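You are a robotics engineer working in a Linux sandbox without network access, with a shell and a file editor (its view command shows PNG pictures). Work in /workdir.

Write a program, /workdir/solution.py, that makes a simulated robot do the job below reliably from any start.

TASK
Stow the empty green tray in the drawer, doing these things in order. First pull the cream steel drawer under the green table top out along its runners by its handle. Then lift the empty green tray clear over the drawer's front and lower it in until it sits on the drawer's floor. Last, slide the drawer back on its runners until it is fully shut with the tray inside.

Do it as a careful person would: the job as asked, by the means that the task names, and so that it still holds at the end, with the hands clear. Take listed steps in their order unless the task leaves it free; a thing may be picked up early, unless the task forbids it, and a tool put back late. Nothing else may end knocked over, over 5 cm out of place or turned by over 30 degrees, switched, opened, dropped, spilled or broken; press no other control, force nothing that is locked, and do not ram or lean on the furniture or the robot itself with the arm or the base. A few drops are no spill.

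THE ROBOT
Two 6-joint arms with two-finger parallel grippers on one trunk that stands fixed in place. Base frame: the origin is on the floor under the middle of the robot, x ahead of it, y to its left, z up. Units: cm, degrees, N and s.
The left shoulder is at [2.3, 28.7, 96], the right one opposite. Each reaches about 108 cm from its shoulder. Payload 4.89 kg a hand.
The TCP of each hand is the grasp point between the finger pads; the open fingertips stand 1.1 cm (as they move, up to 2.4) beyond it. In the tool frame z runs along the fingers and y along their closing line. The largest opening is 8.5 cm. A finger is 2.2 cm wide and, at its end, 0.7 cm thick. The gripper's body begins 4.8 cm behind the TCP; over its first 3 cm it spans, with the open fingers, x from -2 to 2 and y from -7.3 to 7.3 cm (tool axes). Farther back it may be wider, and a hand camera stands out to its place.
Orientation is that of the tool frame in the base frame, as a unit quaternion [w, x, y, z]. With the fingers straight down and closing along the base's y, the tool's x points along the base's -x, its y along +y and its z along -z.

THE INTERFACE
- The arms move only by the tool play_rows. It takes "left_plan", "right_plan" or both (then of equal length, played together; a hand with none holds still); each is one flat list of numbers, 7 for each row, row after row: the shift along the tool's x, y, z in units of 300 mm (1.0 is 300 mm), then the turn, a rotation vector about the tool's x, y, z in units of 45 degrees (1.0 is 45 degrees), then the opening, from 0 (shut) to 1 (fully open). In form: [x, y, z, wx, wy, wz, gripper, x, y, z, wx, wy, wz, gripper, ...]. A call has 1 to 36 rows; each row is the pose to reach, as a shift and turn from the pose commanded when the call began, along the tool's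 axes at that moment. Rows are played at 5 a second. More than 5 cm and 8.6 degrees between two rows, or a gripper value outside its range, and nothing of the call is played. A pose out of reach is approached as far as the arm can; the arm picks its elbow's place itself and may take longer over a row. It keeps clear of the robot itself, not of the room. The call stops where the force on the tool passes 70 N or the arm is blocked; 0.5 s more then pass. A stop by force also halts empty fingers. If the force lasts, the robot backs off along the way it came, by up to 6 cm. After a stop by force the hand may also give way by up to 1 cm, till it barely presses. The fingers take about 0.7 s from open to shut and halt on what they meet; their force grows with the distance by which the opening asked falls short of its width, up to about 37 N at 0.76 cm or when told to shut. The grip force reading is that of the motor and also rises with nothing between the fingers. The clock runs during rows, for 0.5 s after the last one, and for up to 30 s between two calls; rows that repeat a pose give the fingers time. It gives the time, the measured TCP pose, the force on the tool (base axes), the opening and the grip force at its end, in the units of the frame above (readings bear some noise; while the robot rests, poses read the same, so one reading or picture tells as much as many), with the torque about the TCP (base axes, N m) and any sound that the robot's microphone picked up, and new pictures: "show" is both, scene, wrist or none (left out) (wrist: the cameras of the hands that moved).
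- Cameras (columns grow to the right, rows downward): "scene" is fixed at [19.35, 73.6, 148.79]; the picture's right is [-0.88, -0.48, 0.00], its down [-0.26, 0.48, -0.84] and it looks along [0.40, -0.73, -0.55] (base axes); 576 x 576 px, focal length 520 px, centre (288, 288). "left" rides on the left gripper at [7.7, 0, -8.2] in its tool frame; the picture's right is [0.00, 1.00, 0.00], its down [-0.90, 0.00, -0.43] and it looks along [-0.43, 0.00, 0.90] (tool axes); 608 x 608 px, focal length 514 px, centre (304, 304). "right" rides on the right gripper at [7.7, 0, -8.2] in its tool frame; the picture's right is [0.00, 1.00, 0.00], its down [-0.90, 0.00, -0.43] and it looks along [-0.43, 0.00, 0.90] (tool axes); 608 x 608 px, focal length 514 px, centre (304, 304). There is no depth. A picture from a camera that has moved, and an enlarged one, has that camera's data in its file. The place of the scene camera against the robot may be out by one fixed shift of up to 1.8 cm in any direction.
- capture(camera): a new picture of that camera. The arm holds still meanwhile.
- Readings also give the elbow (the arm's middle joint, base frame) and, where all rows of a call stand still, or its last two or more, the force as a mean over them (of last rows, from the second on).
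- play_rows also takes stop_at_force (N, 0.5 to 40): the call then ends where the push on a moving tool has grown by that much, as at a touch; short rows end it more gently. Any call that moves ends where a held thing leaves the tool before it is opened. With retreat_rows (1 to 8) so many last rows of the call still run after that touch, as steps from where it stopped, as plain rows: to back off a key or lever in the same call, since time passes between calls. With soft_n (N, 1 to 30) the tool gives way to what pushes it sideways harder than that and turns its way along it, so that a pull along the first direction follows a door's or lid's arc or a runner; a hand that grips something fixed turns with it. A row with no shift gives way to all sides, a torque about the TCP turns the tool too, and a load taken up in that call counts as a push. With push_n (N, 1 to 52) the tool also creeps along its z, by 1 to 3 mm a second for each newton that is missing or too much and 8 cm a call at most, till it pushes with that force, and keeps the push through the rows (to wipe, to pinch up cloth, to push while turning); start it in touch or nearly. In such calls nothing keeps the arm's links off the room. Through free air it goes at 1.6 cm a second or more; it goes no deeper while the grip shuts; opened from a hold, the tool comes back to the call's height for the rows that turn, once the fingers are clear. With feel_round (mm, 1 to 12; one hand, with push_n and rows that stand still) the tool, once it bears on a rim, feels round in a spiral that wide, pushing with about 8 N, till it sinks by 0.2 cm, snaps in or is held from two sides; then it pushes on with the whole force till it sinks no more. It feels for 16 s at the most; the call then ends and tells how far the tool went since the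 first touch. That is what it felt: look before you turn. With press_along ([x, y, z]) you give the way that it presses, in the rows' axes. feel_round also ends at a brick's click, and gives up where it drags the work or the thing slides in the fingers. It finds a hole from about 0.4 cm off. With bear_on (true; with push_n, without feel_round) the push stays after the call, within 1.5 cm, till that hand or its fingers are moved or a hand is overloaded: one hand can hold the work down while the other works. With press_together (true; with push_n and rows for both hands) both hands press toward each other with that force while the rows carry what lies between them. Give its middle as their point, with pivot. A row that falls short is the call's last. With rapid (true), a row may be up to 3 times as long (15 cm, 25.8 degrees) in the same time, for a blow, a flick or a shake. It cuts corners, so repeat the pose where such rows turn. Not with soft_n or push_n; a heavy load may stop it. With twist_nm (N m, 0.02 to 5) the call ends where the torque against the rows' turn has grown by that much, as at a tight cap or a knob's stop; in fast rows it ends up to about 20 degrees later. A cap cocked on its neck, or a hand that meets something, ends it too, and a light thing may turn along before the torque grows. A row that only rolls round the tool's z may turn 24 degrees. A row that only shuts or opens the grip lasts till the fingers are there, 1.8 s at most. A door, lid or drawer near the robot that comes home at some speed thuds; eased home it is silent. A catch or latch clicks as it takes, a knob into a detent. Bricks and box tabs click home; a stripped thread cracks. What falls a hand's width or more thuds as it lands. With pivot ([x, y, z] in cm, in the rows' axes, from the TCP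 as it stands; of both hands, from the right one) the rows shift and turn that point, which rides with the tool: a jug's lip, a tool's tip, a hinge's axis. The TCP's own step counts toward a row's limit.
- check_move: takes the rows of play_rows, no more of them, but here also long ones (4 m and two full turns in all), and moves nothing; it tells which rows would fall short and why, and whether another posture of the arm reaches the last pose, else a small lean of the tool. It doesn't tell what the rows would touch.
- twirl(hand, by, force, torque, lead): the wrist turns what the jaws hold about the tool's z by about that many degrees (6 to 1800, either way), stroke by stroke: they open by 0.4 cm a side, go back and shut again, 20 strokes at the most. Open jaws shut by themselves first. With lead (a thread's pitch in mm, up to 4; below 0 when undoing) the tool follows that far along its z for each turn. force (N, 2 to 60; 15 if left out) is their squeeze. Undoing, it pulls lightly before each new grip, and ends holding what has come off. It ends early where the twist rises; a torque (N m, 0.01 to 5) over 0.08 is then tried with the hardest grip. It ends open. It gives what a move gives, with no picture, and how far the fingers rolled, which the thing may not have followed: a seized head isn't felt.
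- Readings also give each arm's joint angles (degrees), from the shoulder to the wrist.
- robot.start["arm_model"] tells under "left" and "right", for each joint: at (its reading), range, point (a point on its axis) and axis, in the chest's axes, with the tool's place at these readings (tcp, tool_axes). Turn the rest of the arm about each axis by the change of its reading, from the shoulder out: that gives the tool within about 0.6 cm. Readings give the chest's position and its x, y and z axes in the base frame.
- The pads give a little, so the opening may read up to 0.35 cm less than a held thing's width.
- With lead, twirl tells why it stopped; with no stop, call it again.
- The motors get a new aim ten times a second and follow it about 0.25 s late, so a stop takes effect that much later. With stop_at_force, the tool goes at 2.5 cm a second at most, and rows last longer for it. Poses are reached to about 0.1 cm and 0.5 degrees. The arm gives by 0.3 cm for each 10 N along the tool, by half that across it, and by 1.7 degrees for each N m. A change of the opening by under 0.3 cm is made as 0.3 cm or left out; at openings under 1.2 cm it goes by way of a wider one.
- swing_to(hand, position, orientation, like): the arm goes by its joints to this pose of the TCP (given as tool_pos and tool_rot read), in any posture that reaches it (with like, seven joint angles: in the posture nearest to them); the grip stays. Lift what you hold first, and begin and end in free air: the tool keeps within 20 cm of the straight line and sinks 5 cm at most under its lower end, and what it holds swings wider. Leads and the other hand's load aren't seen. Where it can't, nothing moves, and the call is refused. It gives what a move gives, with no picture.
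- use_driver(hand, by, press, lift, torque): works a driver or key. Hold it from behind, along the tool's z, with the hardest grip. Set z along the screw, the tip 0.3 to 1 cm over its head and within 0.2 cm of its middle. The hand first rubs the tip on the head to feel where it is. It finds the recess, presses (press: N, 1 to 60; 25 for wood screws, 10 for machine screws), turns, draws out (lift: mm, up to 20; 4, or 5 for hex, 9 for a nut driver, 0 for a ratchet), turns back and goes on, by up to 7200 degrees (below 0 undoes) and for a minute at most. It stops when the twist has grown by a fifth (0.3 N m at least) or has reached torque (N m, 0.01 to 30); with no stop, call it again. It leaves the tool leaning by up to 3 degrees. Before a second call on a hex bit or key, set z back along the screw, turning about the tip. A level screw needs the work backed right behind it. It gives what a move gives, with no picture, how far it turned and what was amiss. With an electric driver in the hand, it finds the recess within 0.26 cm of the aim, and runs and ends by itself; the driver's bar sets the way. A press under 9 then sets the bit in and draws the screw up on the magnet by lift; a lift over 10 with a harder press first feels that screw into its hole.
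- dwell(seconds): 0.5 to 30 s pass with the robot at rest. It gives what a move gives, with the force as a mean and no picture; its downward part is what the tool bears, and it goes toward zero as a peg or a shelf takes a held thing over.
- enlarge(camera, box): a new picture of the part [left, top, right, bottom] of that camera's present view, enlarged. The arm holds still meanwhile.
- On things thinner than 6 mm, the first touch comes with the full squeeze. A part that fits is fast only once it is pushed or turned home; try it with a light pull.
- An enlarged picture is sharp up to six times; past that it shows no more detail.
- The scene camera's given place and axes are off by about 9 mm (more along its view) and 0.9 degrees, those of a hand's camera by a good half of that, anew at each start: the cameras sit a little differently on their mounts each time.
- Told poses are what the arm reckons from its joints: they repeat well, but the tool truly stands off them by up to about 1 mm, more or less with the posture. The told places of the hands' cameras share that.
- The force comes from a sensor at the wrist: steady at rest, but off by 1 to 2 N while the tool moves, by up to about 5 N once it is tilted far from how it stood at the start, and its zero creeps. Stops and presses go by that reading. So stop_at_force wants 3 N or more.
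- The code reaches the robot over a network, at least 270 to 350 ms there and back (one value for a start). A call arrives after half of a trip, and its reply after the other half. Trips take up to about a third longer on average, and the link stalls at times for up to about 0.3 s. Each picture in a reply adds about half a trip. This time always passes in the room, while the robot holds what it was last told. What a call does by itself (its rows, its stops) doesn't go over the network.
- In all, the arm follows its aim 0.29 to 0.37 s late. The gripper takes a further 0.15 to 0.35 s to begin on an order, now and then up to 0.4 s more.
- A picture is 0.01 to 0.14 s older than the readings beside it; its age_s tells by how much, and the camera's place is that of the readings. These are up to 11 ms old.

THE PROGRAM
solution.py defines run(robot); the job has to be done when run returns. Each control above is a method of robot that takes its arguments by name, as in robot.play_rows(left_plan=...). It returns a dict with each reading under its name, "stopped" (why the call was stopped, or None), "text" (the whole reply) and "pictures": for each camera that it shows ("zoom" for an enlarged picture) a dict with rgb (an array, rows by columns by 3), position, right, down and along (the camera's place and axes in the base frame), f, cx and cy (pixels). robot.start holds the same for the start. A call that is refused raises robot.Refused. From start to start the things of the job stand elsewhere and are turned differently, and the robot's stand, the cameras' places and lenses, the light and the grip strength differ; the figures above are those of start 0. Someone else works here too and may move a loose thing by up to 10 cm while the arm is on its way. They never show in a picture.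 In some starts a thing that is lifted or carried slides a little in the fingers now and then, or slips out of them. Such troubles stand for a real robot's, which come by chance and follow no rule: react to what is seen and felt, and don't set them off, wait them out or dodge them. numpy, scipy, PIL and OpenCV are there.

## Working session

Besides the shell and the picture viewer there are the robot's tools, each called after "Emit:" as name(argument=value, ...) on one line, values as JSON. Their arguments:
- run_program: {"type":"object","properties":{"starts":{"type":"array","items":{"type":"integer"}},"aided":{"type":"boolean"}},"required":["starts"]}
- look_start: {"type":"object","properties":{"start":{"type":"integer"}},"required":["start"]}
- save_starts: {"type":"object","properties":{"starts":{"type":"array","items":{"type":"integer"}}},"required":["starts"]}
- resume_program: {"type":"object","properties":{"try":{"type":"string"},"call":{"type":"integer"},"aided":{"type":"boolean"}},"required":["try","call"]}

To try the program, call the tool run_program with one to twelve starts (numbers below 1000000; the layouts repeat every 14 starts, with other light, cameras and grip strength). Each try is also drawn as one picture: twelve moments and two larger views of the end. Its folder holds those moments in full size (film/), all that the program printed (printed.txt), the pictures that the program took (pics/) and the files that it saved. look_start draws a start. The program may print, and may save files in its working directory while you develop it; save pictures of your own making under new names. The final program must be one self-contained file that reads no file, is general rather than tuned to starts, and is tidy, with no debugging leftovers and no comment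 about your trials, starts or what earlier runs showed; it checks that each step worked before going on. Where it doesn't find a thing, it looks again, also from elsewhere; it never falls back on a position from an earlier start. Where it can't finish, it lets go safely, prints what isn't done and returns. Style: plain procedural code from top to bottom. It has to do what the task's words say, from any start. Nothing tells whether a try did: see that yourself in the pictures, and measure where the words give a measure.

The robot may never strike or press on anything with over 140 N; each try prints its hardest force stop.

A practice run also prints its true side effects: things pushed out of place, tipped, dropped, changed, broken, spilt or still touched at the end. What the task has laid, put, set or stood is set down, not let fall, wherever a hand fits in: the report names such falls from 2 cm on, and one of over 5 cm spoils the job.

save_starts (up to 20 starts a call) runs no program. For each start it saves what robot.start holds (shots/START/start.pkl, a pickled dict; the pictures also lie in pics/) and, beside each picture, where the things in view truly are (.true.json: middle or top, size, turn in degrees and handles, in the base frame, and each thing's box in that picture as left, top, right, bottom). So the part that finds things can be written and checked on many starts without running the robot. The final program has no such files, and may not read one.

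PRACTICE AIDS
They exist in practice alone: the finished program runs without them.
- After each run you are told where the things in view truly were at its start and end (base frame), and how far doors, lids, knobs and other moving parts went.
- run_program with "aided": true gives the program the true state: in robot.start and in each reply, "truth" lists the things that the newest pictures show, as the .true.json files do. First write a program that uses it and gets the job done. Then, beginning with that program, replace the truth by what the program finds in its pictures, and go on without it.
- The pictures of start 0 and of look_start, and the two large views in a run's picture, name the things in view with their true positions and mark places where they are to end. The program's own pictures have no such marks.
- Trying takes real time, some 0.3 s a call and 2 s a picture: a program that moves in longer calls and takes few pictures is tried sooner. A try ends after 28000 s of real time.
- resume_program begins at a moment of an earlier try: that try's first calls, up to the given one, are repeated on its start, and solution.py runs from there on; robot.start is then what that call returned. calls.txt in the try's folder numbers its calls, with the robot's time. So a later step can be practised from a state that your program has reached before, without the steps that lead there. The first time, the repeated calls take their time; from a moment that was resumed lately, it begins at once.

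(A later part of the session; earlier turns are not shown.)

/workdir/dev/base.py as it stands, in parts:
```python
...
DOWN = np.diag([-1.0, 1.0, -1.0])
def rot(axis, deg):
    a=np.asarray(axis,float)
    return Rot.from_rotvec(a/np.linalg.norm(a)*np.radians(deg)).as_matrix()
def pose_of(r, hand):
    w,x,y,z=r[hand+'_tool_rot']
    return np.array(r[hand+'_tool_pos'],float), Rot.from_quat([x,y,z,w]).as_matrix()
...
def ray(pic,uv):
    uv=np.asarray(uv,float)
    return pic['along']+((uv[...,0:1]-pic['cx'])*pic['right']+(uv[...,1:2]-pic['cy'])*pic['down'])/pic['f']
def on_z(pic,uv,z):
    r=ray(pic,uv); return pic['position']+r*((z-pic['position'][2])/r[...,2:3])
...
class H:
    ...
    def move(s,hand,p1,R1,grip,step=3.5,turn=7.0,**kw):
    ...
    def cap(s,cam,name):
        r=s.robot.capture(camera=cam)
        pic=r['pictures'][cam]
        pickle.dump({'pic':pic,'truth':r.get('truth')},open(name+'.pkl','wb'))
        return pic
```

View /tmp/a.png

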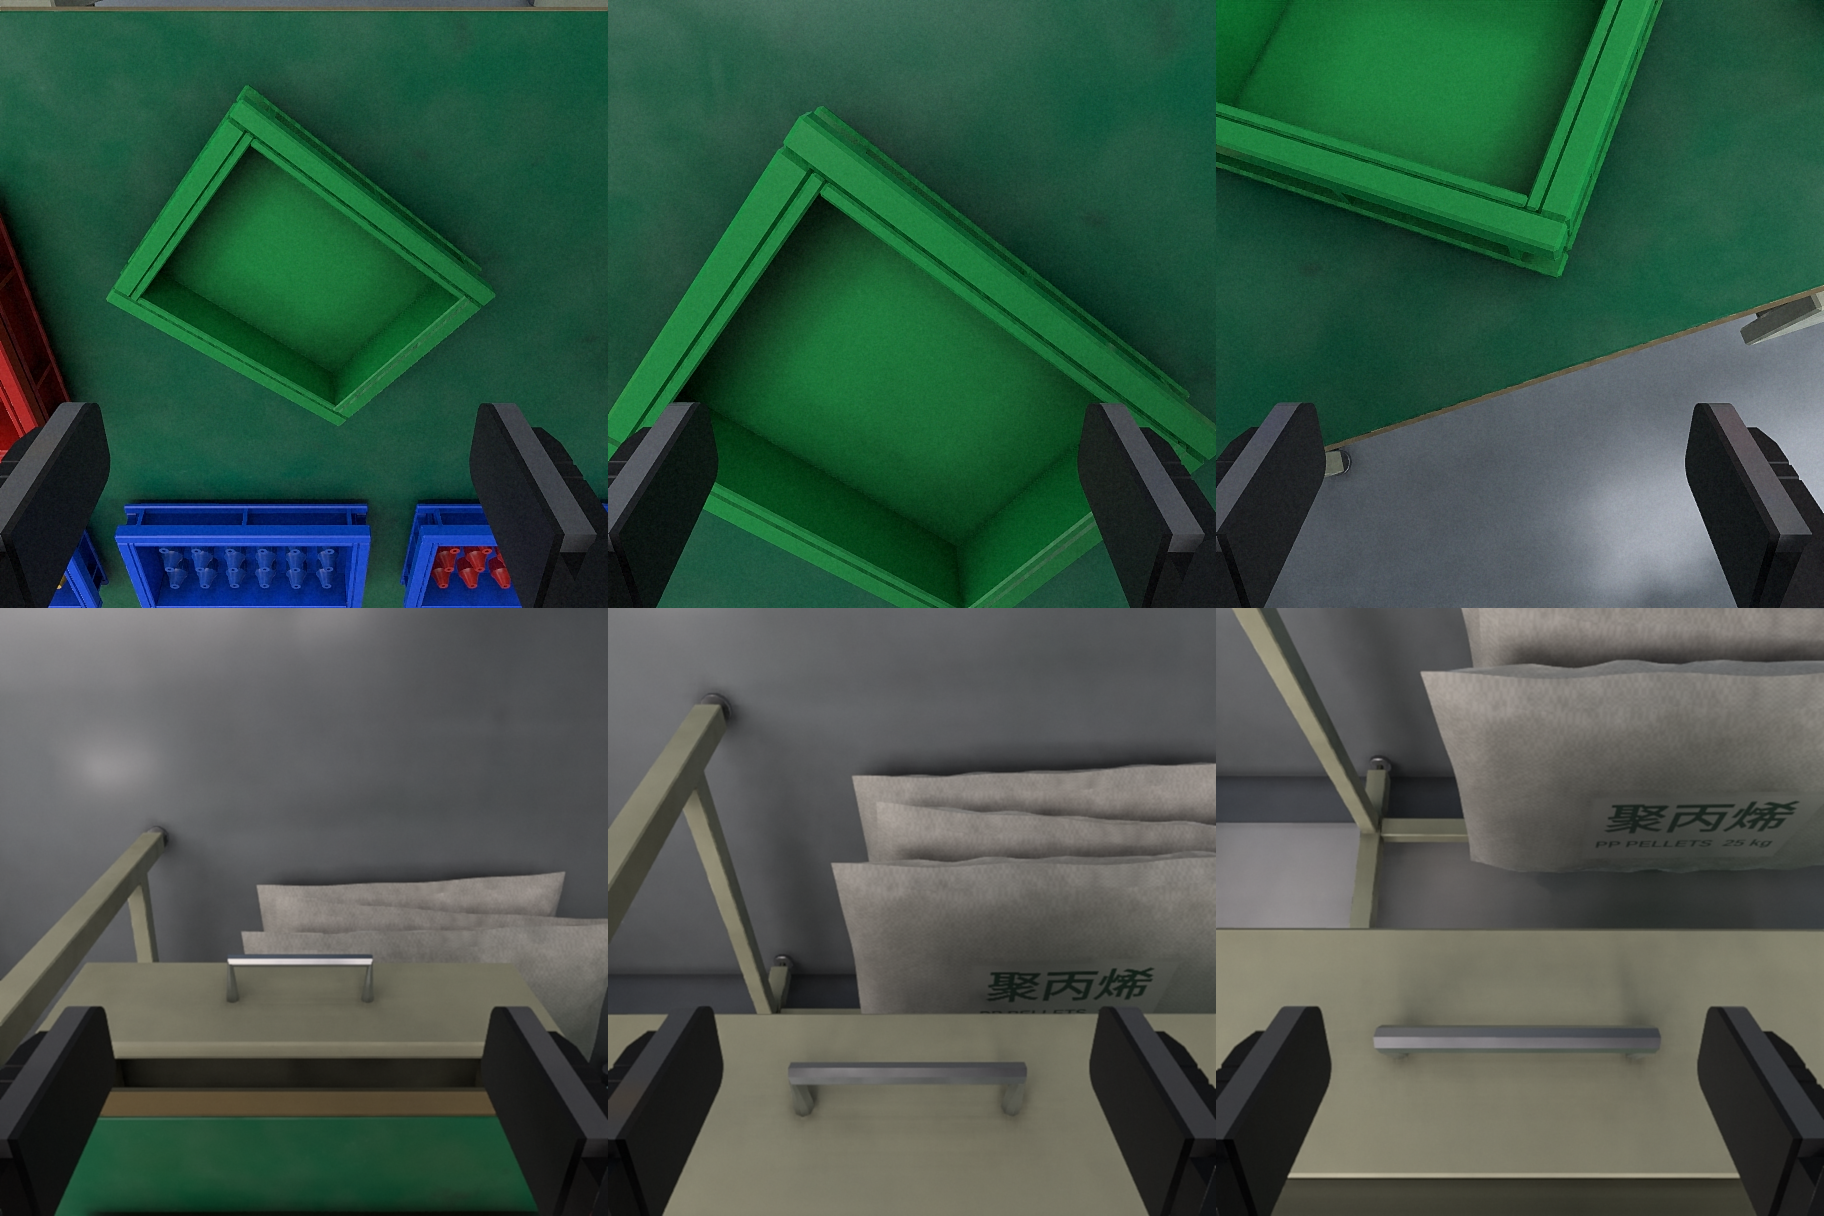

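```bash
cd /workdir/dev; python3 - <<'E'
from base import *
np.set_printoptions(precision=2,suppress=True)
D='../runs/002_start11/'
L=lambda n:pickle.load(open(D+n+'.pkl','rb'))['pic']
h1,h2,h3,h4=[L(n) for n in('h1','h2','h3','h4')]
def tri(obs):
    A=np.zeros((3,3));b=np.zeros(3)
    for p,uv in obs:
        d=ray(p,uv);d/=np.linalg.norm(d);M=np.eye(3)-np.outer(d,d);A+=M;b+=M@p['position']
    return np.linalg.solve(A,b)
def col(p,c,a,b):
    g=p['rgb'][:,c-10:c+10].mean(1); d=np.linalg.norm(np.diff(g,axis=0),axis=1)
    return [(i+1,int(d[i])) for i in range(a,b) if d[i]>6 and d[i]>=d[i-1] and d[i]>d[i+1]]
print(col(h1,304,330,600));print(col(h1,160,330,600));print(col(h2,304,380,600));print(col(h3,304,300,600))
print('bar',tri([(h1,(301,353)),(h2,(300,465)),(h3,(301,431))]))
print('bar ends',tri([(h1,(227,353)),(h2,(181,465)),(h3,(158,431))]),tri([(h1,(373,353)),(h2,(418,465)),(h3,(445,431))]))
print('bottom',tri([(h1,(304,355)),(h2,(304,406)),(h3,(304,321))]))
print('top',tri([(h1,(304,434)),(h3,(304,566))]))
print('post',tri([(h1,(232,389)),(h2,(195,497))]))
print('top back',on_z(h1,(304,451),74))
print('bottom corners',on_z(h1,[(85,355),(520,355)],60))
print('table edge',on_z(h1,(304,509),80))
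t1,t2=L('tray1'),L('tray2')
print(on_z(t1,[(107,298),(342,426),(495,294),(238,101)],84.5))
print(on_z(t1,[(140,301),(338,403),(464,298),(253,147)],84.5))
from PIL import Image
Image.fromarray(t2['rgb'][80:330,80:380]).resize((1200,1000),Image.BICUBIC).save('/tmp/a.png')
E
```

```text
[(342, 8), (346, 54), (351, 117), (356, 97), (359, 26), (434, 19), (438, 11), (448, 19), (450, 48), (480, 19), (484, 27), (508, 21), (512, 14)]
[(355, 28), (434, 12), (448, 21), (450, 52), (480, 27), (484, 25), (508, 21), (510, 26), (512, 25)]
[(406, 26), (454, 43), (460, 37), (469, 13), (476, 11)]
[(323, 33), (417, 27), (430, 22), (440, 35), (445, 18), (565, 36), (570, 99)]
bar [ 67.79 -26.2   67.  ]
bar ends [ 67.82 -32.57  67.01] [ 67.75 -19.92  67.  ]
bottom [ 71.94 -26.02  60.56]
top [ 71.69 -26.    72.92]
post [ 71.55 -32.39  67.04]
top back [ 72.46 -26.02  74.  ]
bottom corners [[ 72.31 -48.47  60.  ]
 [ 72.23  -3.95  60.  ]]
table edge [ 72.13 -26.01  80.  ]
[[ 87.94  -1.06  84.5 ]
 [100.18  14.64  84.5 ]
 [ 87.61  23.91  84.5 ]
 [ 75.75   8.3   84.5 ]]
[[88.18  1.03 84.5 ]
 [97.6  14.23 84.5 ]
 [87.93 21.98 84.5 ]
 [78.1   8.93 84.5 ]]
```

```bash
cd /workdir; cat > dev/e2.py <<'E'
def run(robot):
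    h=H(robot)
    hd=np.array([67.5,-26,67])
    def scan(hand,yaw,ys,tilts,leans):
        p0,R0=pose_of(h.last,hand)
        for y in ys:
          for tilt in tilts:
            out=[]
            for lean in leans:
                R=rot([0,1,0],-tilt)@rot([1,0,0],lean)@rot([0,0,1],yaw)@DOWN
                plan=[]
                ds=(50,45,41,39,37,35,33,31,29)
                for d in ds:
                    plan+=list(R0.T@(np.array([d,y,67])-R[:,2]*1.0-p0)/30)+list(np.degrees(Rot.from_matrix(R0.T@R).as_rotvec())/45)+[1]
                r=robot.check_move(**{hand+'_plan':[float(v) for v in plan]})
                s=r.get(hand+' hand would fall short')
                if s is None: out.append('ok ')
                else:
                    k=int(s.split()[1].strip(','))
                    out.append('%d%s'%(ds[k-1],'b' if 'body' in s else 'o'))
                if tilt==tilts[0] and lean==leans[0] and y==ys[0]: print(r['text'],[k for k in r])
            print(hand,'y',y,'tilt',tilt,dict(zip(leans,out)))
    h.move('right',hd+[-12,0,10],rot([0,1,0],-20)@rot([0,0,1],90)@DOWN,1)
    scan('right',90,(-26,-16),(15,20,30,45),(-45,-30,-15,0,15,30,45))
    h.move('right',[45,-60,105],DOWN,1)
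    h.move('left',hd+[-15,0,30],rot([0,1,0],-20)@rot([0,0,1],-90)@DOWN,1)
    h.move('left',hd+[-15,0,10],rot([0,1,0],-20)@rot([0,0,1],-90)@DOWN,1)
    scan('left',-90,(-26,-16),(20,30,45),(-45,-30,-15,0))
E
cat dev/base.py dev/e2.py > solution.py
```

```text
(no output)
```

Emit:
run_program(starts=[11])

```text
start 11: the program ran to its end; ended at 42 s after 84 calls; force stops 0; side effects: none; picture: runs/003_start11/film.png
truly, at the start (base frame, cm): moulding table tool drawer middle [90.5, -26.0, 64.9], slid to 0.0 (shut 0.0, open 36.0); nozzle tray middle [87.9, 11.7, 82.2], turned 52.0 degrees
truly, at the end (base frame, cm): moulding table tool drawer middle [90.5, -26.0, 64.9], slid to 0.0 (shut 0.0, open 36.0); nozzle tray middle [87.9, 11.7, 82.2], turned 52.0 degrees; scrap housing middle [88.0, -32.1, 82.2], turned -90.0 degrees; scrap housing middle [88.0, -18.1, 82.2], turned -90.0 degrees; scrap tray middle [92.0, -25.0, 83.0], turned -90.0 degrees; scrap housing middle [96.0, -32.1, 82.2], turned -90.0 degrees; scrap housing middle [96.0, -18.1, 82.2], turned -90.0 degrees
truly, parts that move: moulding table tool drawer slides from 0 (shut) to 360 (open) mm: 0 at the start, 0 to 0 on the way, 0 at the end
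right to [ 55.5 -26.   77. ] at [55.49, -26.02, 77.02] F [-0.8, 0.1, -0.3] T [-0.07, -0.19, -0.03] w 8.52 0.0 q [3.6, 28.2, 0.0, 132.9, 180.9, 91.3, -86.5] stop None t 3.7
every row is in reach ['stopped', 'text', 'every row is in reach', 'pictures']
right y -26 tilt 15 {-45: 'ok ', -30: 'ok ', -15: '29b', 0: '35b', 15: '39b', 30: '39b', 45: '37b'}
right y -26 tilt 20 {-45: 'ok ', -30: 'ok ', -15: '31b', 0: '37b', 15: '41b', 30: '41b', 45: '39b'}
right y -26 tilt 30 {-45: 'ok ', -30: '39b', -15: '41b', 0: '41b', 15: '45b', 30: '45b', 45: '45b'}
right y -26 tilt 45 {-45: '41b', -30: '45b', -15: '45b', 0: '45b', 15: '45b', 30: '50b', 45: '45b'}
right y -16 tilt 15 {-45: 'ok ', -30: 'ok ', -15: 'ok ', 0: 'ok ', 15: '31b', 30: '37b', 45: '39b'}
right y -16 tilt 20 {-45: 'ok ', -30: 'ok ', -15: 'ok ', 0: 'ok ', 15: '33b', 30: '39b', 45: '39b'}
right y -16 tilt 30 {-45: 'ok ', -30: 'ok ', -15: 'ok ', 0: '41b', 15: '41b', 30: '41b', 45: '41b'}
right y -16 tilt 45 {-45: '35b', -30: '45b', -15: '45b', 0: '45b', 15: '45b', 30: '45b', 45: '45b'}
right to [ 45. -60. 105.] at [44.99, -60.12, 104.94] F [-0.1, 0.3, 0.2] T [-0.05, -0.02, 0.01] w 8.52 0.0 q [-43.2, -10.0, 0.0, 112.9, 102.9, 89.8, -43.4] stop None t 27.2
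left to [ 52.5 -26.   97. ] at [52.51, -26.04, 97.0] F [0.9, -0.1, -0.3] T [-0.02, 0.12, 0.01] w 8.52 0.0 q [50.8, 43.2, 0.0, 60.7, 116.8, 105.3, -40.9] stop None t 31.0
left to [ 52.5 -26.   77. ] at [52.53, -25.95, 76.96] F [1.0, -0.3, -0.1] T [0.0, 0.12, 0.04] w 8.52 0.0 q [50.7, 55.5, 0.0, 69.7, 138.2, 105.3, -40.9] stop None t 33.2
left hand would fall short: row 8, 9 (row 8: the arm would meet the robot's body; short by 0.5 cm and 0.0 degrees; another posture of the arm reaches the last pose) ['stopped', 'text', 'left hand would fall short', 'pictures']
left y -26 tilt 20 {-45: '31b', -30: '33b', -15: 'ok ', 0: '35o'}
left y -26 tilt 30 {-45: '31b', -30: '35b', -15: '37b', 0: '39o'}
left y -26 tilt 45 {-45: '33b', -30: '39b', -15: '41b', 0: '41b'}
left y -16 tilt 20 {-45: '31b', -30: '33b', -15: 'ok ', 0: 'ok '}
left y -16 tilt 30 {-45: '33b', -30: '37b', -15: '37b', 0: 'ok '}
left y -16 tilt 45 {-45: '35b', -30: '39b', -15: '41b', 0: '41b'}
```

```bash
cd /workdir; cat > dev/e3.py <<'E'
def run(robot):
    h=H(robot)
    T={t['name']:t for t in robot.start['truth']}
    hd=np.array(T['moulding table tool drawer']['handles'][0]); tr=np.array(T['nozzle tray']['centre'])
    O=lambda tilt,lean=-40:rot([0,1,0],-tilt)@rot([1,0,0],lean)@rot([0,0,1],90)@DOWN
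    h.move('left',[50,40,110],DOWN,1)
    R=O(50)
    h.move('right',hd+[-15,0,20],rot([0,1,0],-30)@rot([0,0,1],45)@DOWN,1)
    h.move('right',hd-R[:,2]*10,R,0.5); h.cap('right','a')
    h.move('right',hd-R[:,2]*0.9,R,0.5,step=1.5,stop_at_force=8); h.cap('right','b'); h.cap('scene','bs')
    r=robot.play_rows(right_plan=[0,0,0,0,0,0,0]*7,soft_n=4); h.last=r; print(r['text']); h.cap('right','c')
    bar=pose_of(r,'right')[0]+R[:,2]*0.9
    for d,tilt in ((0.5,50),(1,50),(2,50),(4,48),(10,43),(16,36),(22,30),(28,28),(33,28),(35,28)):
        R=O(tilt)
        h.move('right',bar+[-d,0,0]-R[:,2]*0.9,R,0,step=1.5,turn=3,stop_at_force=40)
    h.cap('right','d'); h.cap('scene','ds')
    h.move('right',bar+[-37,0,0]-R[:,2]*0.9,R,0,step=0.3,stop_at_force=10); print(h.last['text'])
    h.move('right',bar+[-35.5,0,0]-R[:,2]*0.9,R,0,step=0.5)
    p,R=pose_of(h.last,'right')
    r=robot.play_rows(right_plan=[0,0,0,0,0,0,0.3]*5); h.last=r; print(r['text']); h.cap('right','e')
    h.move('right',p-R[:,2]*4,R,0.3,step=1)
    h.move('right',p-R[:,2]*4+[5,0,12],R,0.3)
    h.move('right',[48,-26,100],DOWN,1); h.cap('right','f')
    h.move('right',[55,-26,85],DOWN,1); h.cap('right','g')
    h.move('right',[55,-26,95],rot([0,1,0],25)@DOWN,1); h.cap('right','i')
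    h.move('right',[52,-36,95],rot([0,0,1],90)@DOWN,1); h.cap('right','j')
    h.move('right',[52,-26,75],rot([0,0,1],90)@DOWN,0)
    h.move('right',[52,-26,60],rot([0,0,1],90)@DOWN,0,step=0.5,stop_at_force=5)
    h.move('right',[52,-26,100],rot([0,0,1],90)@DOWN,0)
E
cat dev/base.py dev/e3.py > solution.py
```

```text
(no output)
```

Emit:
run_program(starts=[11], aided=true)

```text
start 11: the program ran to its end; ended at 80 s after 38 calls; force stops 0; side effects: none; picture: runs/004_start11/film.png
truly, at the start (base frame, cm): moulding table tool drawer middle [90.5, -26.0, 64.9], slid to 0.0 (shut 0.0, open 36.0); nozzle tray middle [87.9, 11.7, 82.2], turned 52.0 degrees
truly, at the end (base frame, cm): moulding table tool drawer middle [54.5, -26.0, 64.9], slid to 35.99 (shut 0.0, open 36.0); nozzle tray middle [87.9, 11.7, 82.2], turned 52.0 degrees; moulding table tool drawer top [56.0, -26.0, 61.5], turned -90.0 degrees; scrap housing middle [88.0, -32.1, 82.2], turned -90.0 degrees; scrap housing middle [88.0, -18.1, 82.2], turned -90.0 degrees; scrap tray middle [92.0, -25.0, 83.0], turned -90.0 degrees
truly, parts that move: moulding table tool drawer slides from 0 (shut) to 360 (open) mm: 0 at the start, 0 to 360 on the way, 359.9 at the end
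ft_tool_pos: [50.02, 39.98, 110.0]
left_tool_rot: [0.0, -0.001, 1.0, 0.0]
left_ft_force: [0.8, 0.4, 0.9]
left_mean force: [0.81, 0.4, 0.83]
left_ft_torque: [-0.05, 0.12, 0.0]
left_grip_width: 8.52
left_gripper_force: 0.0
left_joint angles: [-15.1, -9.5, 0.0, 105.0, 95.4, 90.0, -15.0]
left_elbow: [-0.6, 39.51, 137.9]
right_tool_pos: [31.18, -25.35, 67.83]
right_tool_rot: [-0.079, -0.585, 0.704, -0.394]
right_ft_force: [0.2, 2.0, -2.4]
right_mean force: [0.2, 2.11, -2.08]
right_ft_torque: [-0.37, -0.16, -0.17]
right_grip_width: 2.56
right_gripper_force: 0.1
right_joint angles: [41.0, 46.8, 0.0, 143.3, 176.7, 135.9, -32.7]
right_elbow: [28.88, -21.11, 125.09]
right joints allow a turn about the tool's z of: [200.0, -140.0]
chest position: [0.0, 0.01, 96.0]
chest axes: [[1.0, 0.0, 0.0], [0.0, 1.0, 0.0], [0.0, 0.0, 1.0]]
right to [ 29.8 -22.8  70.5] at [30.27, -22.81, 70.42] F [-0.3, 1.6, -2.5] T [-0.36, -0.21, -0.09] w 2.56 0.3 q [45.4, 39.5, 0.0, 141.9, 164.5, 135.2, -27.3] stop None t 52.9
right to [ 34.8 -22.8  82.5] at [34.78, -22.86, 82.5] F [-0.4, 1.7, -2.1] T [-0.33, -0.21, -0.12] w 2.56 0.1 q [40.2, 16.3, 0.0, 139.2, 143.1, 135.9, -33.9] stop None t 54.7
right to [ 48. -26. 100.] at [48.05, -25.99, 100.01] F [-0.4, -0.3, -0.4] T [0.04, -0.07, -0.01] w 8.52 0.0 q [3.5, -4.9, 0.0, 116.1, 111.2, 90.1, 3.8] stop None t 58.2
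right to [ 55. -26.  85.] at [54.96, -25.99, 84.98] F [-0.6, 0.3, 0.3] T [-0.06, -0.11, -0.01] w 8.52 0.1 q [3.1, 16.3, 0.0, 118.5, 134.8, 90.1, 3.2] stop None t 60.8
right to [ 55. -26.  95.] at [55.02, -25.99, 95.06] F [0.9, -0.2, 0.1] T [0.05, 0.16, 0.03] w 8.52 0.1 q [2.5, 19.8, 0.0, 92.3, 87.4, 89.0, 2.1] stop None t 63.1
right to [ 52. -36.  95.] at [52.0, -36.04, 94.97] F [0.1, -0.5, 0.1] T [0.07, 0.01, -0.01] w 8.52 0.0 q [-9.3, 0.6, 0.0, 118.9, 119.1, 90.1, -99.6] stop None t 67.4
right to [ 52. -26.  75.] at [52.07, -25.97, 74.96] F [0.3, -0.6, -0.1] T [0.08, 0.01, 0.02] w 0.0 17.8 q [3.2, 26.5, 0.0, 126.3, 152.7, 89.9, -86.5] stop None t 70.3
right to [ 52. -26.  60.] at [52.02, -26.02, 63.95] F [0.2, 0.1, 0.5] T [-0.03, -0.01, 0.02] w 0.0 17.9 q [3.1, 43.8, 0.0, 125.3, 169.1, 89.8, -87.1] stop stopped in row 25 (right hand): the force on the tool changed by as much as was asked; the commanded pose now lies on the row's line, as far along as the tool got t 76.2
right to [ 52. -26. 100.] at [51.84, -25.98, 100.02] F [-0.3, 0.3, 0.0] T [-0.08, -0.06, 0.0] w 0.0 17.9 q [3.1, 0.2, 0.0, 111.1, 111.3, 89.8, -87.0] stop None t 79.4
```

```bash
cd /workdir/runs/004_start11; grep -v -E '^(left_|chest)' printed.txt | cut -c1-330 | head -70; python3 - <<'E'
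from PIL import Image
import pickle
fs=['a','b','c','d','bs','ds','f','g','i','j','e']
im=Image.new('RGB',(480*4,480*3))
for i,f in enumerate(fs): im.paste(Image.fromarray(pickle.load(open(f+'.pkl','rb'))['pic']['rgb']).resize((480,480)),((i%4)*480,(i//4)*480))
im.save('/tmp/a.png')
print(pickle.load(open('f.pkl','rb'))['truth'][:3])
E
```

```text
left to [ 50.  40. 110.] at [50.01, 40.02, 110.01] F [0.4, 0.0, -0.2] T [0.0, 0.06, 0.0] w 8.52 0.0 q [-15.2, -9.6, 0.0, 105.0, 95.4, 89.8, -15.1] stop None t 3.1
right to [ 52.5 -26.   87. ] at [52.45, -26.04, 87.03] F [-1.0, 0.4, -1.4] T [-0.13, -0.27, -0.03] w 8.52 0.0 q [4.3, 11.5, 0.0, 140.7, 182.0, 92.3, -41.1] stop None t 5.8
right to [ 61.6 -19.6  71.9] at [61.66, -19.54, 71.85] F [-0.1, 2.7, -2.7] T [-0.42, -0.31, -0.26] w 4.24 0.1 q [28.7, 58.8, 0.0, 107.9, 189.6, 147.7, -55.1] stop None t 8.7
right to [ 67.  -25.4  67.4] at [67.0, -25.41, 67.43] F [-0.3, 2.6, -2.7] T [-0.43, -0.31, -0.22] w 4.24 0.0 q [20.9, 67.4, 0.0, 101.5, 202.0, 144.2, -67.0] stop None t 13.9
time: 17.9
right_tool_pos: [67.03, -25.4, 67.53]
right_tool_rot: [0.063, -0.499, 0.704, -0.502]
right_ft_force: [2.4, 2.3, 0.4]
right_mean force: [2.35, 2.33, 0.02]
right_ft_torque: [-0.41, -0.37, -0.2]
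right_grip_width: 1.2
right_gripper_force: 21.7
right_joint angles: [20.9, 67.4, 0.0, 101.4, 202.1, 144.2, -67.1]
right_elbow: [42.42, -27.41, 112.31]
right joints allow a turn about the tool's z of: [240.0, -100.0]
right to [ 66.5 -25.4  67.5] at [66.94, -25.44, 67.54] F [15.2, 3.7, 0.3] T [-0.44, -0.41, 0.07] w 1.2 21.8 q [20.7, 67.2, 0.0, 102.0, 202.9, 143.4, -67.5] stop None t 19.6
right to [ 66.  -25.4  67.5] at [66.0, -25.4, 67.53] F [15.5, 1.9, 0.1] T [-0.39, -0.38, 0.06] w 1.2 21.7 q [21.2, 66.9, 0.0, 103.2, 202.7, 144.3, -66.4] stop None t 21.0
right to [ 65.  -25.4  67.5] at [65.04, -25.4, 67.5] F [15.4, 0.7, 0.6] T [-0.35, -0.41, 0.08] w 1.2 21.5 q [21.6, 66.6, 0.0, 104.5, 203.3, 144.5, -65.9] stop None t 22.4
right to [ 63.  -25.4  67.5] at [63.0, -25.39, 67.55] F [14.9, 1.3, -1.4] T [-0.32, -0.42, 0.12] w 1.2 22.2 q [22.3, 64.8, 0.0, 107.9, 201.1, 144.2, -64.1] stop None t 24.2
right to [ 57.1 -25.4  67.6] at [57.15, -25.39, 67.64] F [15.4, 1.5, -1.7] T [-0.37, -0.4, 0.11] w 1.2 21.4 q [24.4, 60.7, 0.0, 116.5, 197.9, 143.4, -59.6] stop None t 27.6
right to [ 51.2 -25.4  67.6] at [51.12, -25.39, 67.73] F [15.1, 0.2, 1.1] T [-0.35, -0.37, -0.06] w 1.2 21.8 q [26.8, 55.7, 0.0, 124.2, 190.6, 141.4, -54.9] stop None t 30.9
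right to [ 45.2 -25.4  67.7] at [45.2, -25.39, 67.84] F [15.2, -2.8, 1.1] T [-0.45, -0.39, 0.17] w 1.2 22.0 q [29.3, 50.8, 0.0, 130.8, 183.2, 138.3, -50.2] stop None t 34.3
right to [ 39.2 -25.4  67.7] at [39.23, -25.39, 67.85] F [15.2, -4.3, 4.1] T [-0.42, -0.29, 0.07] w 1.2 21.6 q [33.5, 48.8, 0.0, 136.6, 180.7, 137.6, -44.1] stop None t 37.8
right to [ 34.2 -25.4  67.7] at [34.31, -25.38, 67.84] F [15.2, -4.9, 7.4] T [-0.62, -0.45, 0.18] w 1.2 21.3 q [37.9, 47.8, 0.0, 141.1, 179.4, 136.9, -37.5] stop None t 40.8
right to [ 32.2 -25.4  67.7] at [32.24, -25.36, 67.83] F [15.6, -5.6, 12.6] T [-0.66, -0.32, 0.09] w 1.2 21.1 q [40.1, 47.4, 0.0, 142.7, 178.1, 136.6, -34.3] stop None t 42.6
right to [ 30.2 -25.4  67.7] at [31.12, -25.38, 67.84] F [1.4, 1.7, -1.4] T [-0.41, -0.26, -0.14] w 1.2 22.3 q [41.4, 47.6, 0.0, 143.9, 179.5, 136.4, -33.2] stop stopped in row 7 (right hand): the force on the tool changed by as much as was asked; the commanded pose now lies on the row's line, as far along as the tool got t 45.8
time: 45.8
right_tool_pos: [31.12, -25.38, 67.84]
right_tool_rot: [-0.068, -0.586, 0.702, -0.398]
right_ft_force: [1.4, 1.7, -1.4]
right_ft_torque: [-0.41, -0.26, -0.14]
right_grip_width: 1.2
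right_gripper_force: 22.3
right_joint angles: [41.4, 47.6, 0.0, 143.9, 179.5, 136.4, -33.2]
right_elbow: [29.09, -20.68, 124.69]
right joints allow a turn about the tool's z of: [200.0, -140.0]
stopped in row 7 (right hand): the force on the tool changed by as much as was asked; the commanded pose now lies on the row's line, as far along as the tool got
right to [ 31.7 -25.4  67.7] at [31.18, -25.35, 67.83] F [-15.4, 7.2, 2.6] T [-0.45, -0.02, -0.3] w 1.2 21.7 q [41.0, 46.8, 0.0, 143.3, 176.8, 135.9, -32.7] stop None t 47.2
time: 50.5
right_tool_pos: [31.18, -25.35, 67.83]
right_tool_rot: [-0.079, -0.585, 0.704, -0.394]
right_ft_force: [0.2, 2.0, -2.4]
right_mean force: [0.2, 2.11, -2.08]
right_ft_torque: [-0.37, -0.16, -0.17]
right_grip_width: 2.56
right_gripper_force: 0.1
right_joint angles: [41.0, 46.8, 0.0, 143.3, 176.7, 135.9, -32.7]
right_elbow: [28.88, -21.11, 125.09]
right joints allow a turn about the tool's z of: [200.0, -140.0]
right to [ 29.8 -22.8  70.5] at [30.27, -22.81, 70.42] F [-0.3, 1.6, -2.5] T [-0.36, -0.21, -0.09] w 2.56 0.3 q [45.4, 39.5, 0.0, 141.9, 164.5, 135.2, -27.3] stop None t 52.9
right to [ 34.8 -22.8  82.5] at [34.78, -22.86, 82.5] F [-0.4, 1.7, -2.1] T [-0.33, -0.21, -0.12] w 2.56 0.1 q [40.2, 16.3, 0.0, 139.2, 143.1, 135.9, -33.9] stop None t 54.7
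right to [ 48. -26. 100.] at [48.05, -25.99, 100.01] F [-0.4, -0.3, -0.4] T [0.04, -0.07, -0.01] w 8.52 0.0 q [3.5, -4.9, 0.0, 116.1, 111.2, 90.1, 3.8] stop None t 58.2
right to [ 55. -26.  85.] at [54.96, -25.99, 84.98] F [-0.6, 0.3, 0.3] T [-0.06, -0.11, -0.01] w 8.52 0.1 q [3.1, 16.3, 0.0, 118.5, 134.8, 90.1, 3.2] stop None t 60.8
right to [ 55. -26.  95.] at [55.02, -25.99, 95.06] F [0.9, -0.2, 0.1] T [0.05, 0.16, 0.03] w 8.52 0.1 q [2.5, 19.8, 0.0, 92.3, 87.4, 89.0, 2.1] stop None t 63.1
right to [ 52. -36.  95.] at [52.0, -36.04, 94.97] F [0.1, -0.5, 0.1] T [0.07, 0.01, -0.01] w 8.52 0.0 q [-9.3, 0.6, 0.0, 118.9, 119.1, 90.1, -99.6] stop None t 67.4
right to [ 52. -26.  75.] at [52.07, -25.97, 74.96] F [0.3, -0.6, -0.1] T [0.08, 0.01, 0.02] w 0.0 17.8 q [3.2, 26.5, 0.0, 126.3, 152.7, 89.9, -86.5] stop None t 70.3
right to [ 52. -26.  60.] at [52.02, -26.02, 63.95] F [0.2, 0.1, 0.5] T [-0.03, -0.01, 0.02] w 0.0 17.9 q [3.1, 43.8, 0.0, 125.3, 169.1, 89.8, -87.1] stop stopped in row 25 (right hand): the force on the tool changed by as much as was asked; the commanded pose now lies on the row's line, as far along as the tool got t 76.2
right to [ 52. -26. 100.] at [51.84, -25.98, 100.02] F [-0.3, 0.3, 0.0] T [-0.08, -0.06, 0.0] w 0.0 17.9 q [3.1, 0.2, 0.0, 111.1, 111.3, 89.8, -87.0] stop None t 79.4
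[{'name': 'moulding table tool drawer', 'centre': [54.5, -26.0, 64.9], 'handles': [[31.5, -26.0, 67.0]], 'moves': 'slides', 'axis': [-1.0, 0.0, 0.0], 'now': 35.99, 'shut_open': [0.0, 36.0]}, {'name': 'nozzle tray', 'centre': [87.9, 11.7, 82.2], 'size': [20.0, 16.0, 4.5], 'yaw': 52.0, 'tilt': 0, 'foot_top_z': [80.0, 84.5]}, {'name': 'moulding table tool drawer', 'top': [56.0, -26.0, 61.5], 'size': [37.0, 34.0], 'yaw': -90.0}]
```

View /tmp/a.png

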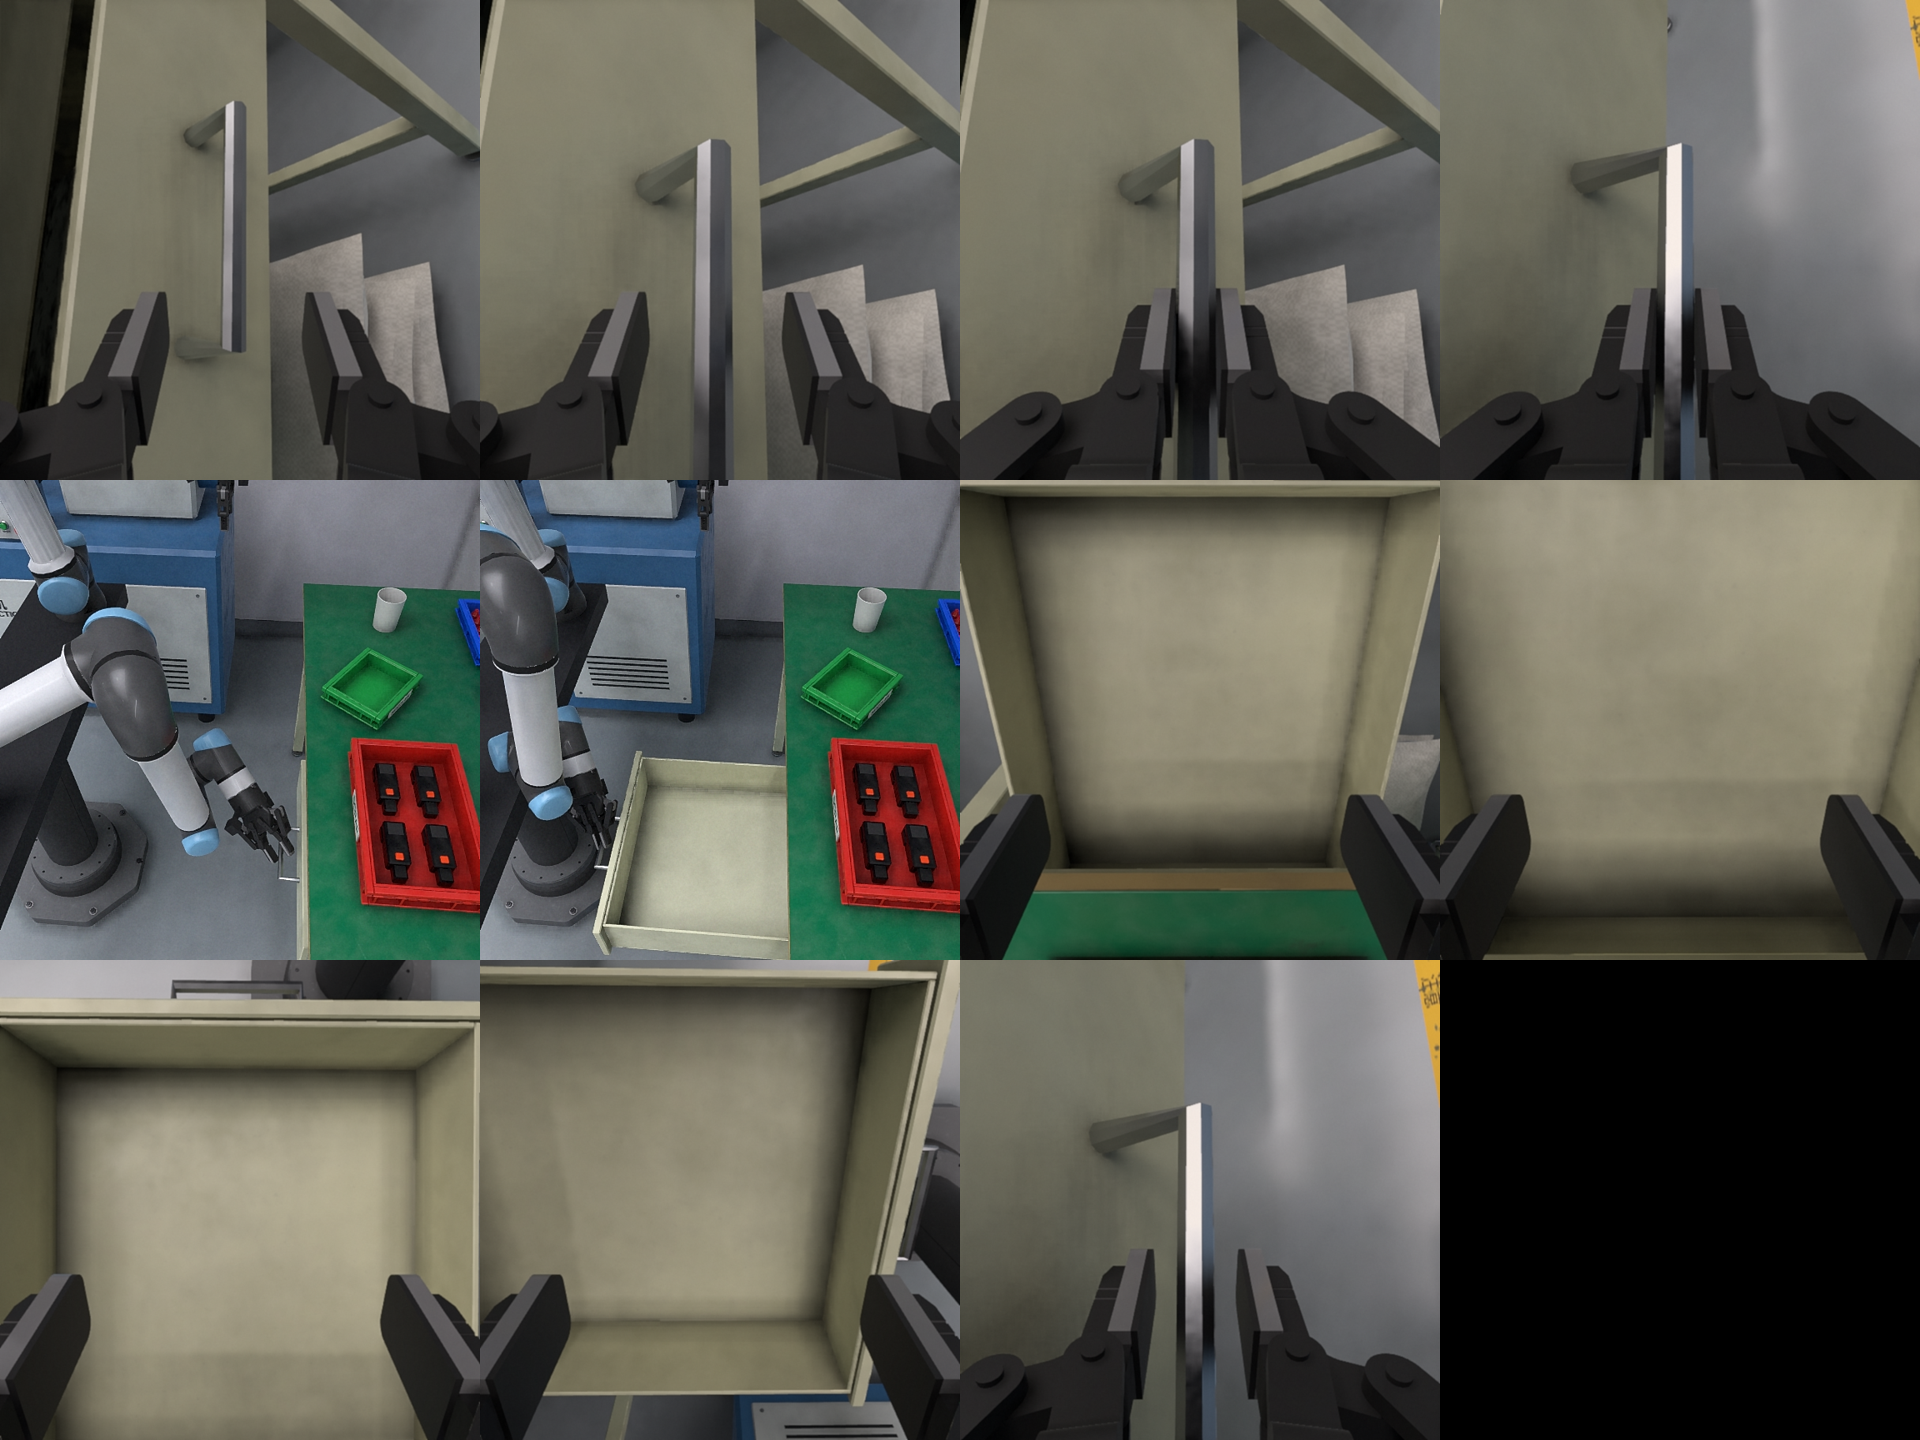

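Emit:
save_starts(starts=[14,15,16,17,18,19,20,21,22,23,24,25,26,27,28,29,30,31,32,33])

```text
shots/14: start.pkl, pics/000_scene.true.json, pics/000_right.true.json, pics/000_left.true.json
shots/15: start.pkl, pics/000_scene.true.json, pics/000_right.true.json, pics/000_left.true.json
shots/16: start.pkl, pics/000_scene.true.json, pics/000_right.true.json, pics/000_left.true.json
shots/17: start.pkl, pics/000_scene.true.json, pics/000_right.true.json, pics/000_left.true.json
shots/18: start.pkl, pics/000_scene.true.json, pics/000_right.true.json, pics/000_left.true.json
shots/19: start.pkl, pics/000_scene.true.json, pics/000_right.true.json, pics/000_left.true.json
shots/20: start.pkl, pics/000_scene.true.json, pics/000_right.true.json, pics/000_left.true.json
shots/21: start.pkl, pics/000_scene.true.json, pics/000_right.true.json, pics/000_left.true.json
shots/22: start.pkl, pics/000_scene.true.json, pics/000_right.true.json, pics/000_left.true.json
shots/23: start.pkl, pics/000_scene.true.json, pics/000_right.true.json, pics/000_left.true.json
shots/24: start.pkl, pics/000_scene.true.json, pics/000_right.true.json, pics/000_left.true.json
shots/25: start.pkl, pics/000_scene.true.json, pics/000_right.true.json, pics/000_left.true.json
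shots/26: start.pkl, pics/000_scene.true.json, pics/000_right.true.json, pics/000_left.true.json
shots/27: start.pkl, pics/000_scene.true.json, pics/000_right.true.json, pics/000_left.true.json
shots/28: start.pkl, pics/000_scene.true.json, pics/000_right.true.json, pics/000_left.true.json
shots/29: start.pkl, pics/000_scene.true.json, pics/000_right.true.json, pics/000_left.true.json
shots/30: start.pkl, pics/000_scene.true.json, pics/000_right.true.json, pics/000_left.true.json
shots/31: start.pkl, pics/000_scene.true.json, pics/000_right.true.json, pics/000_left.true.json
shots/32: start.pkl, pics/000_scene.true.json, pics/000_right.true.json, pics/000_left.true.json
shots/33: start.pkl, pics/000_scene.true.json, pics/000_right.true.json, pics/000_left.true.json
```

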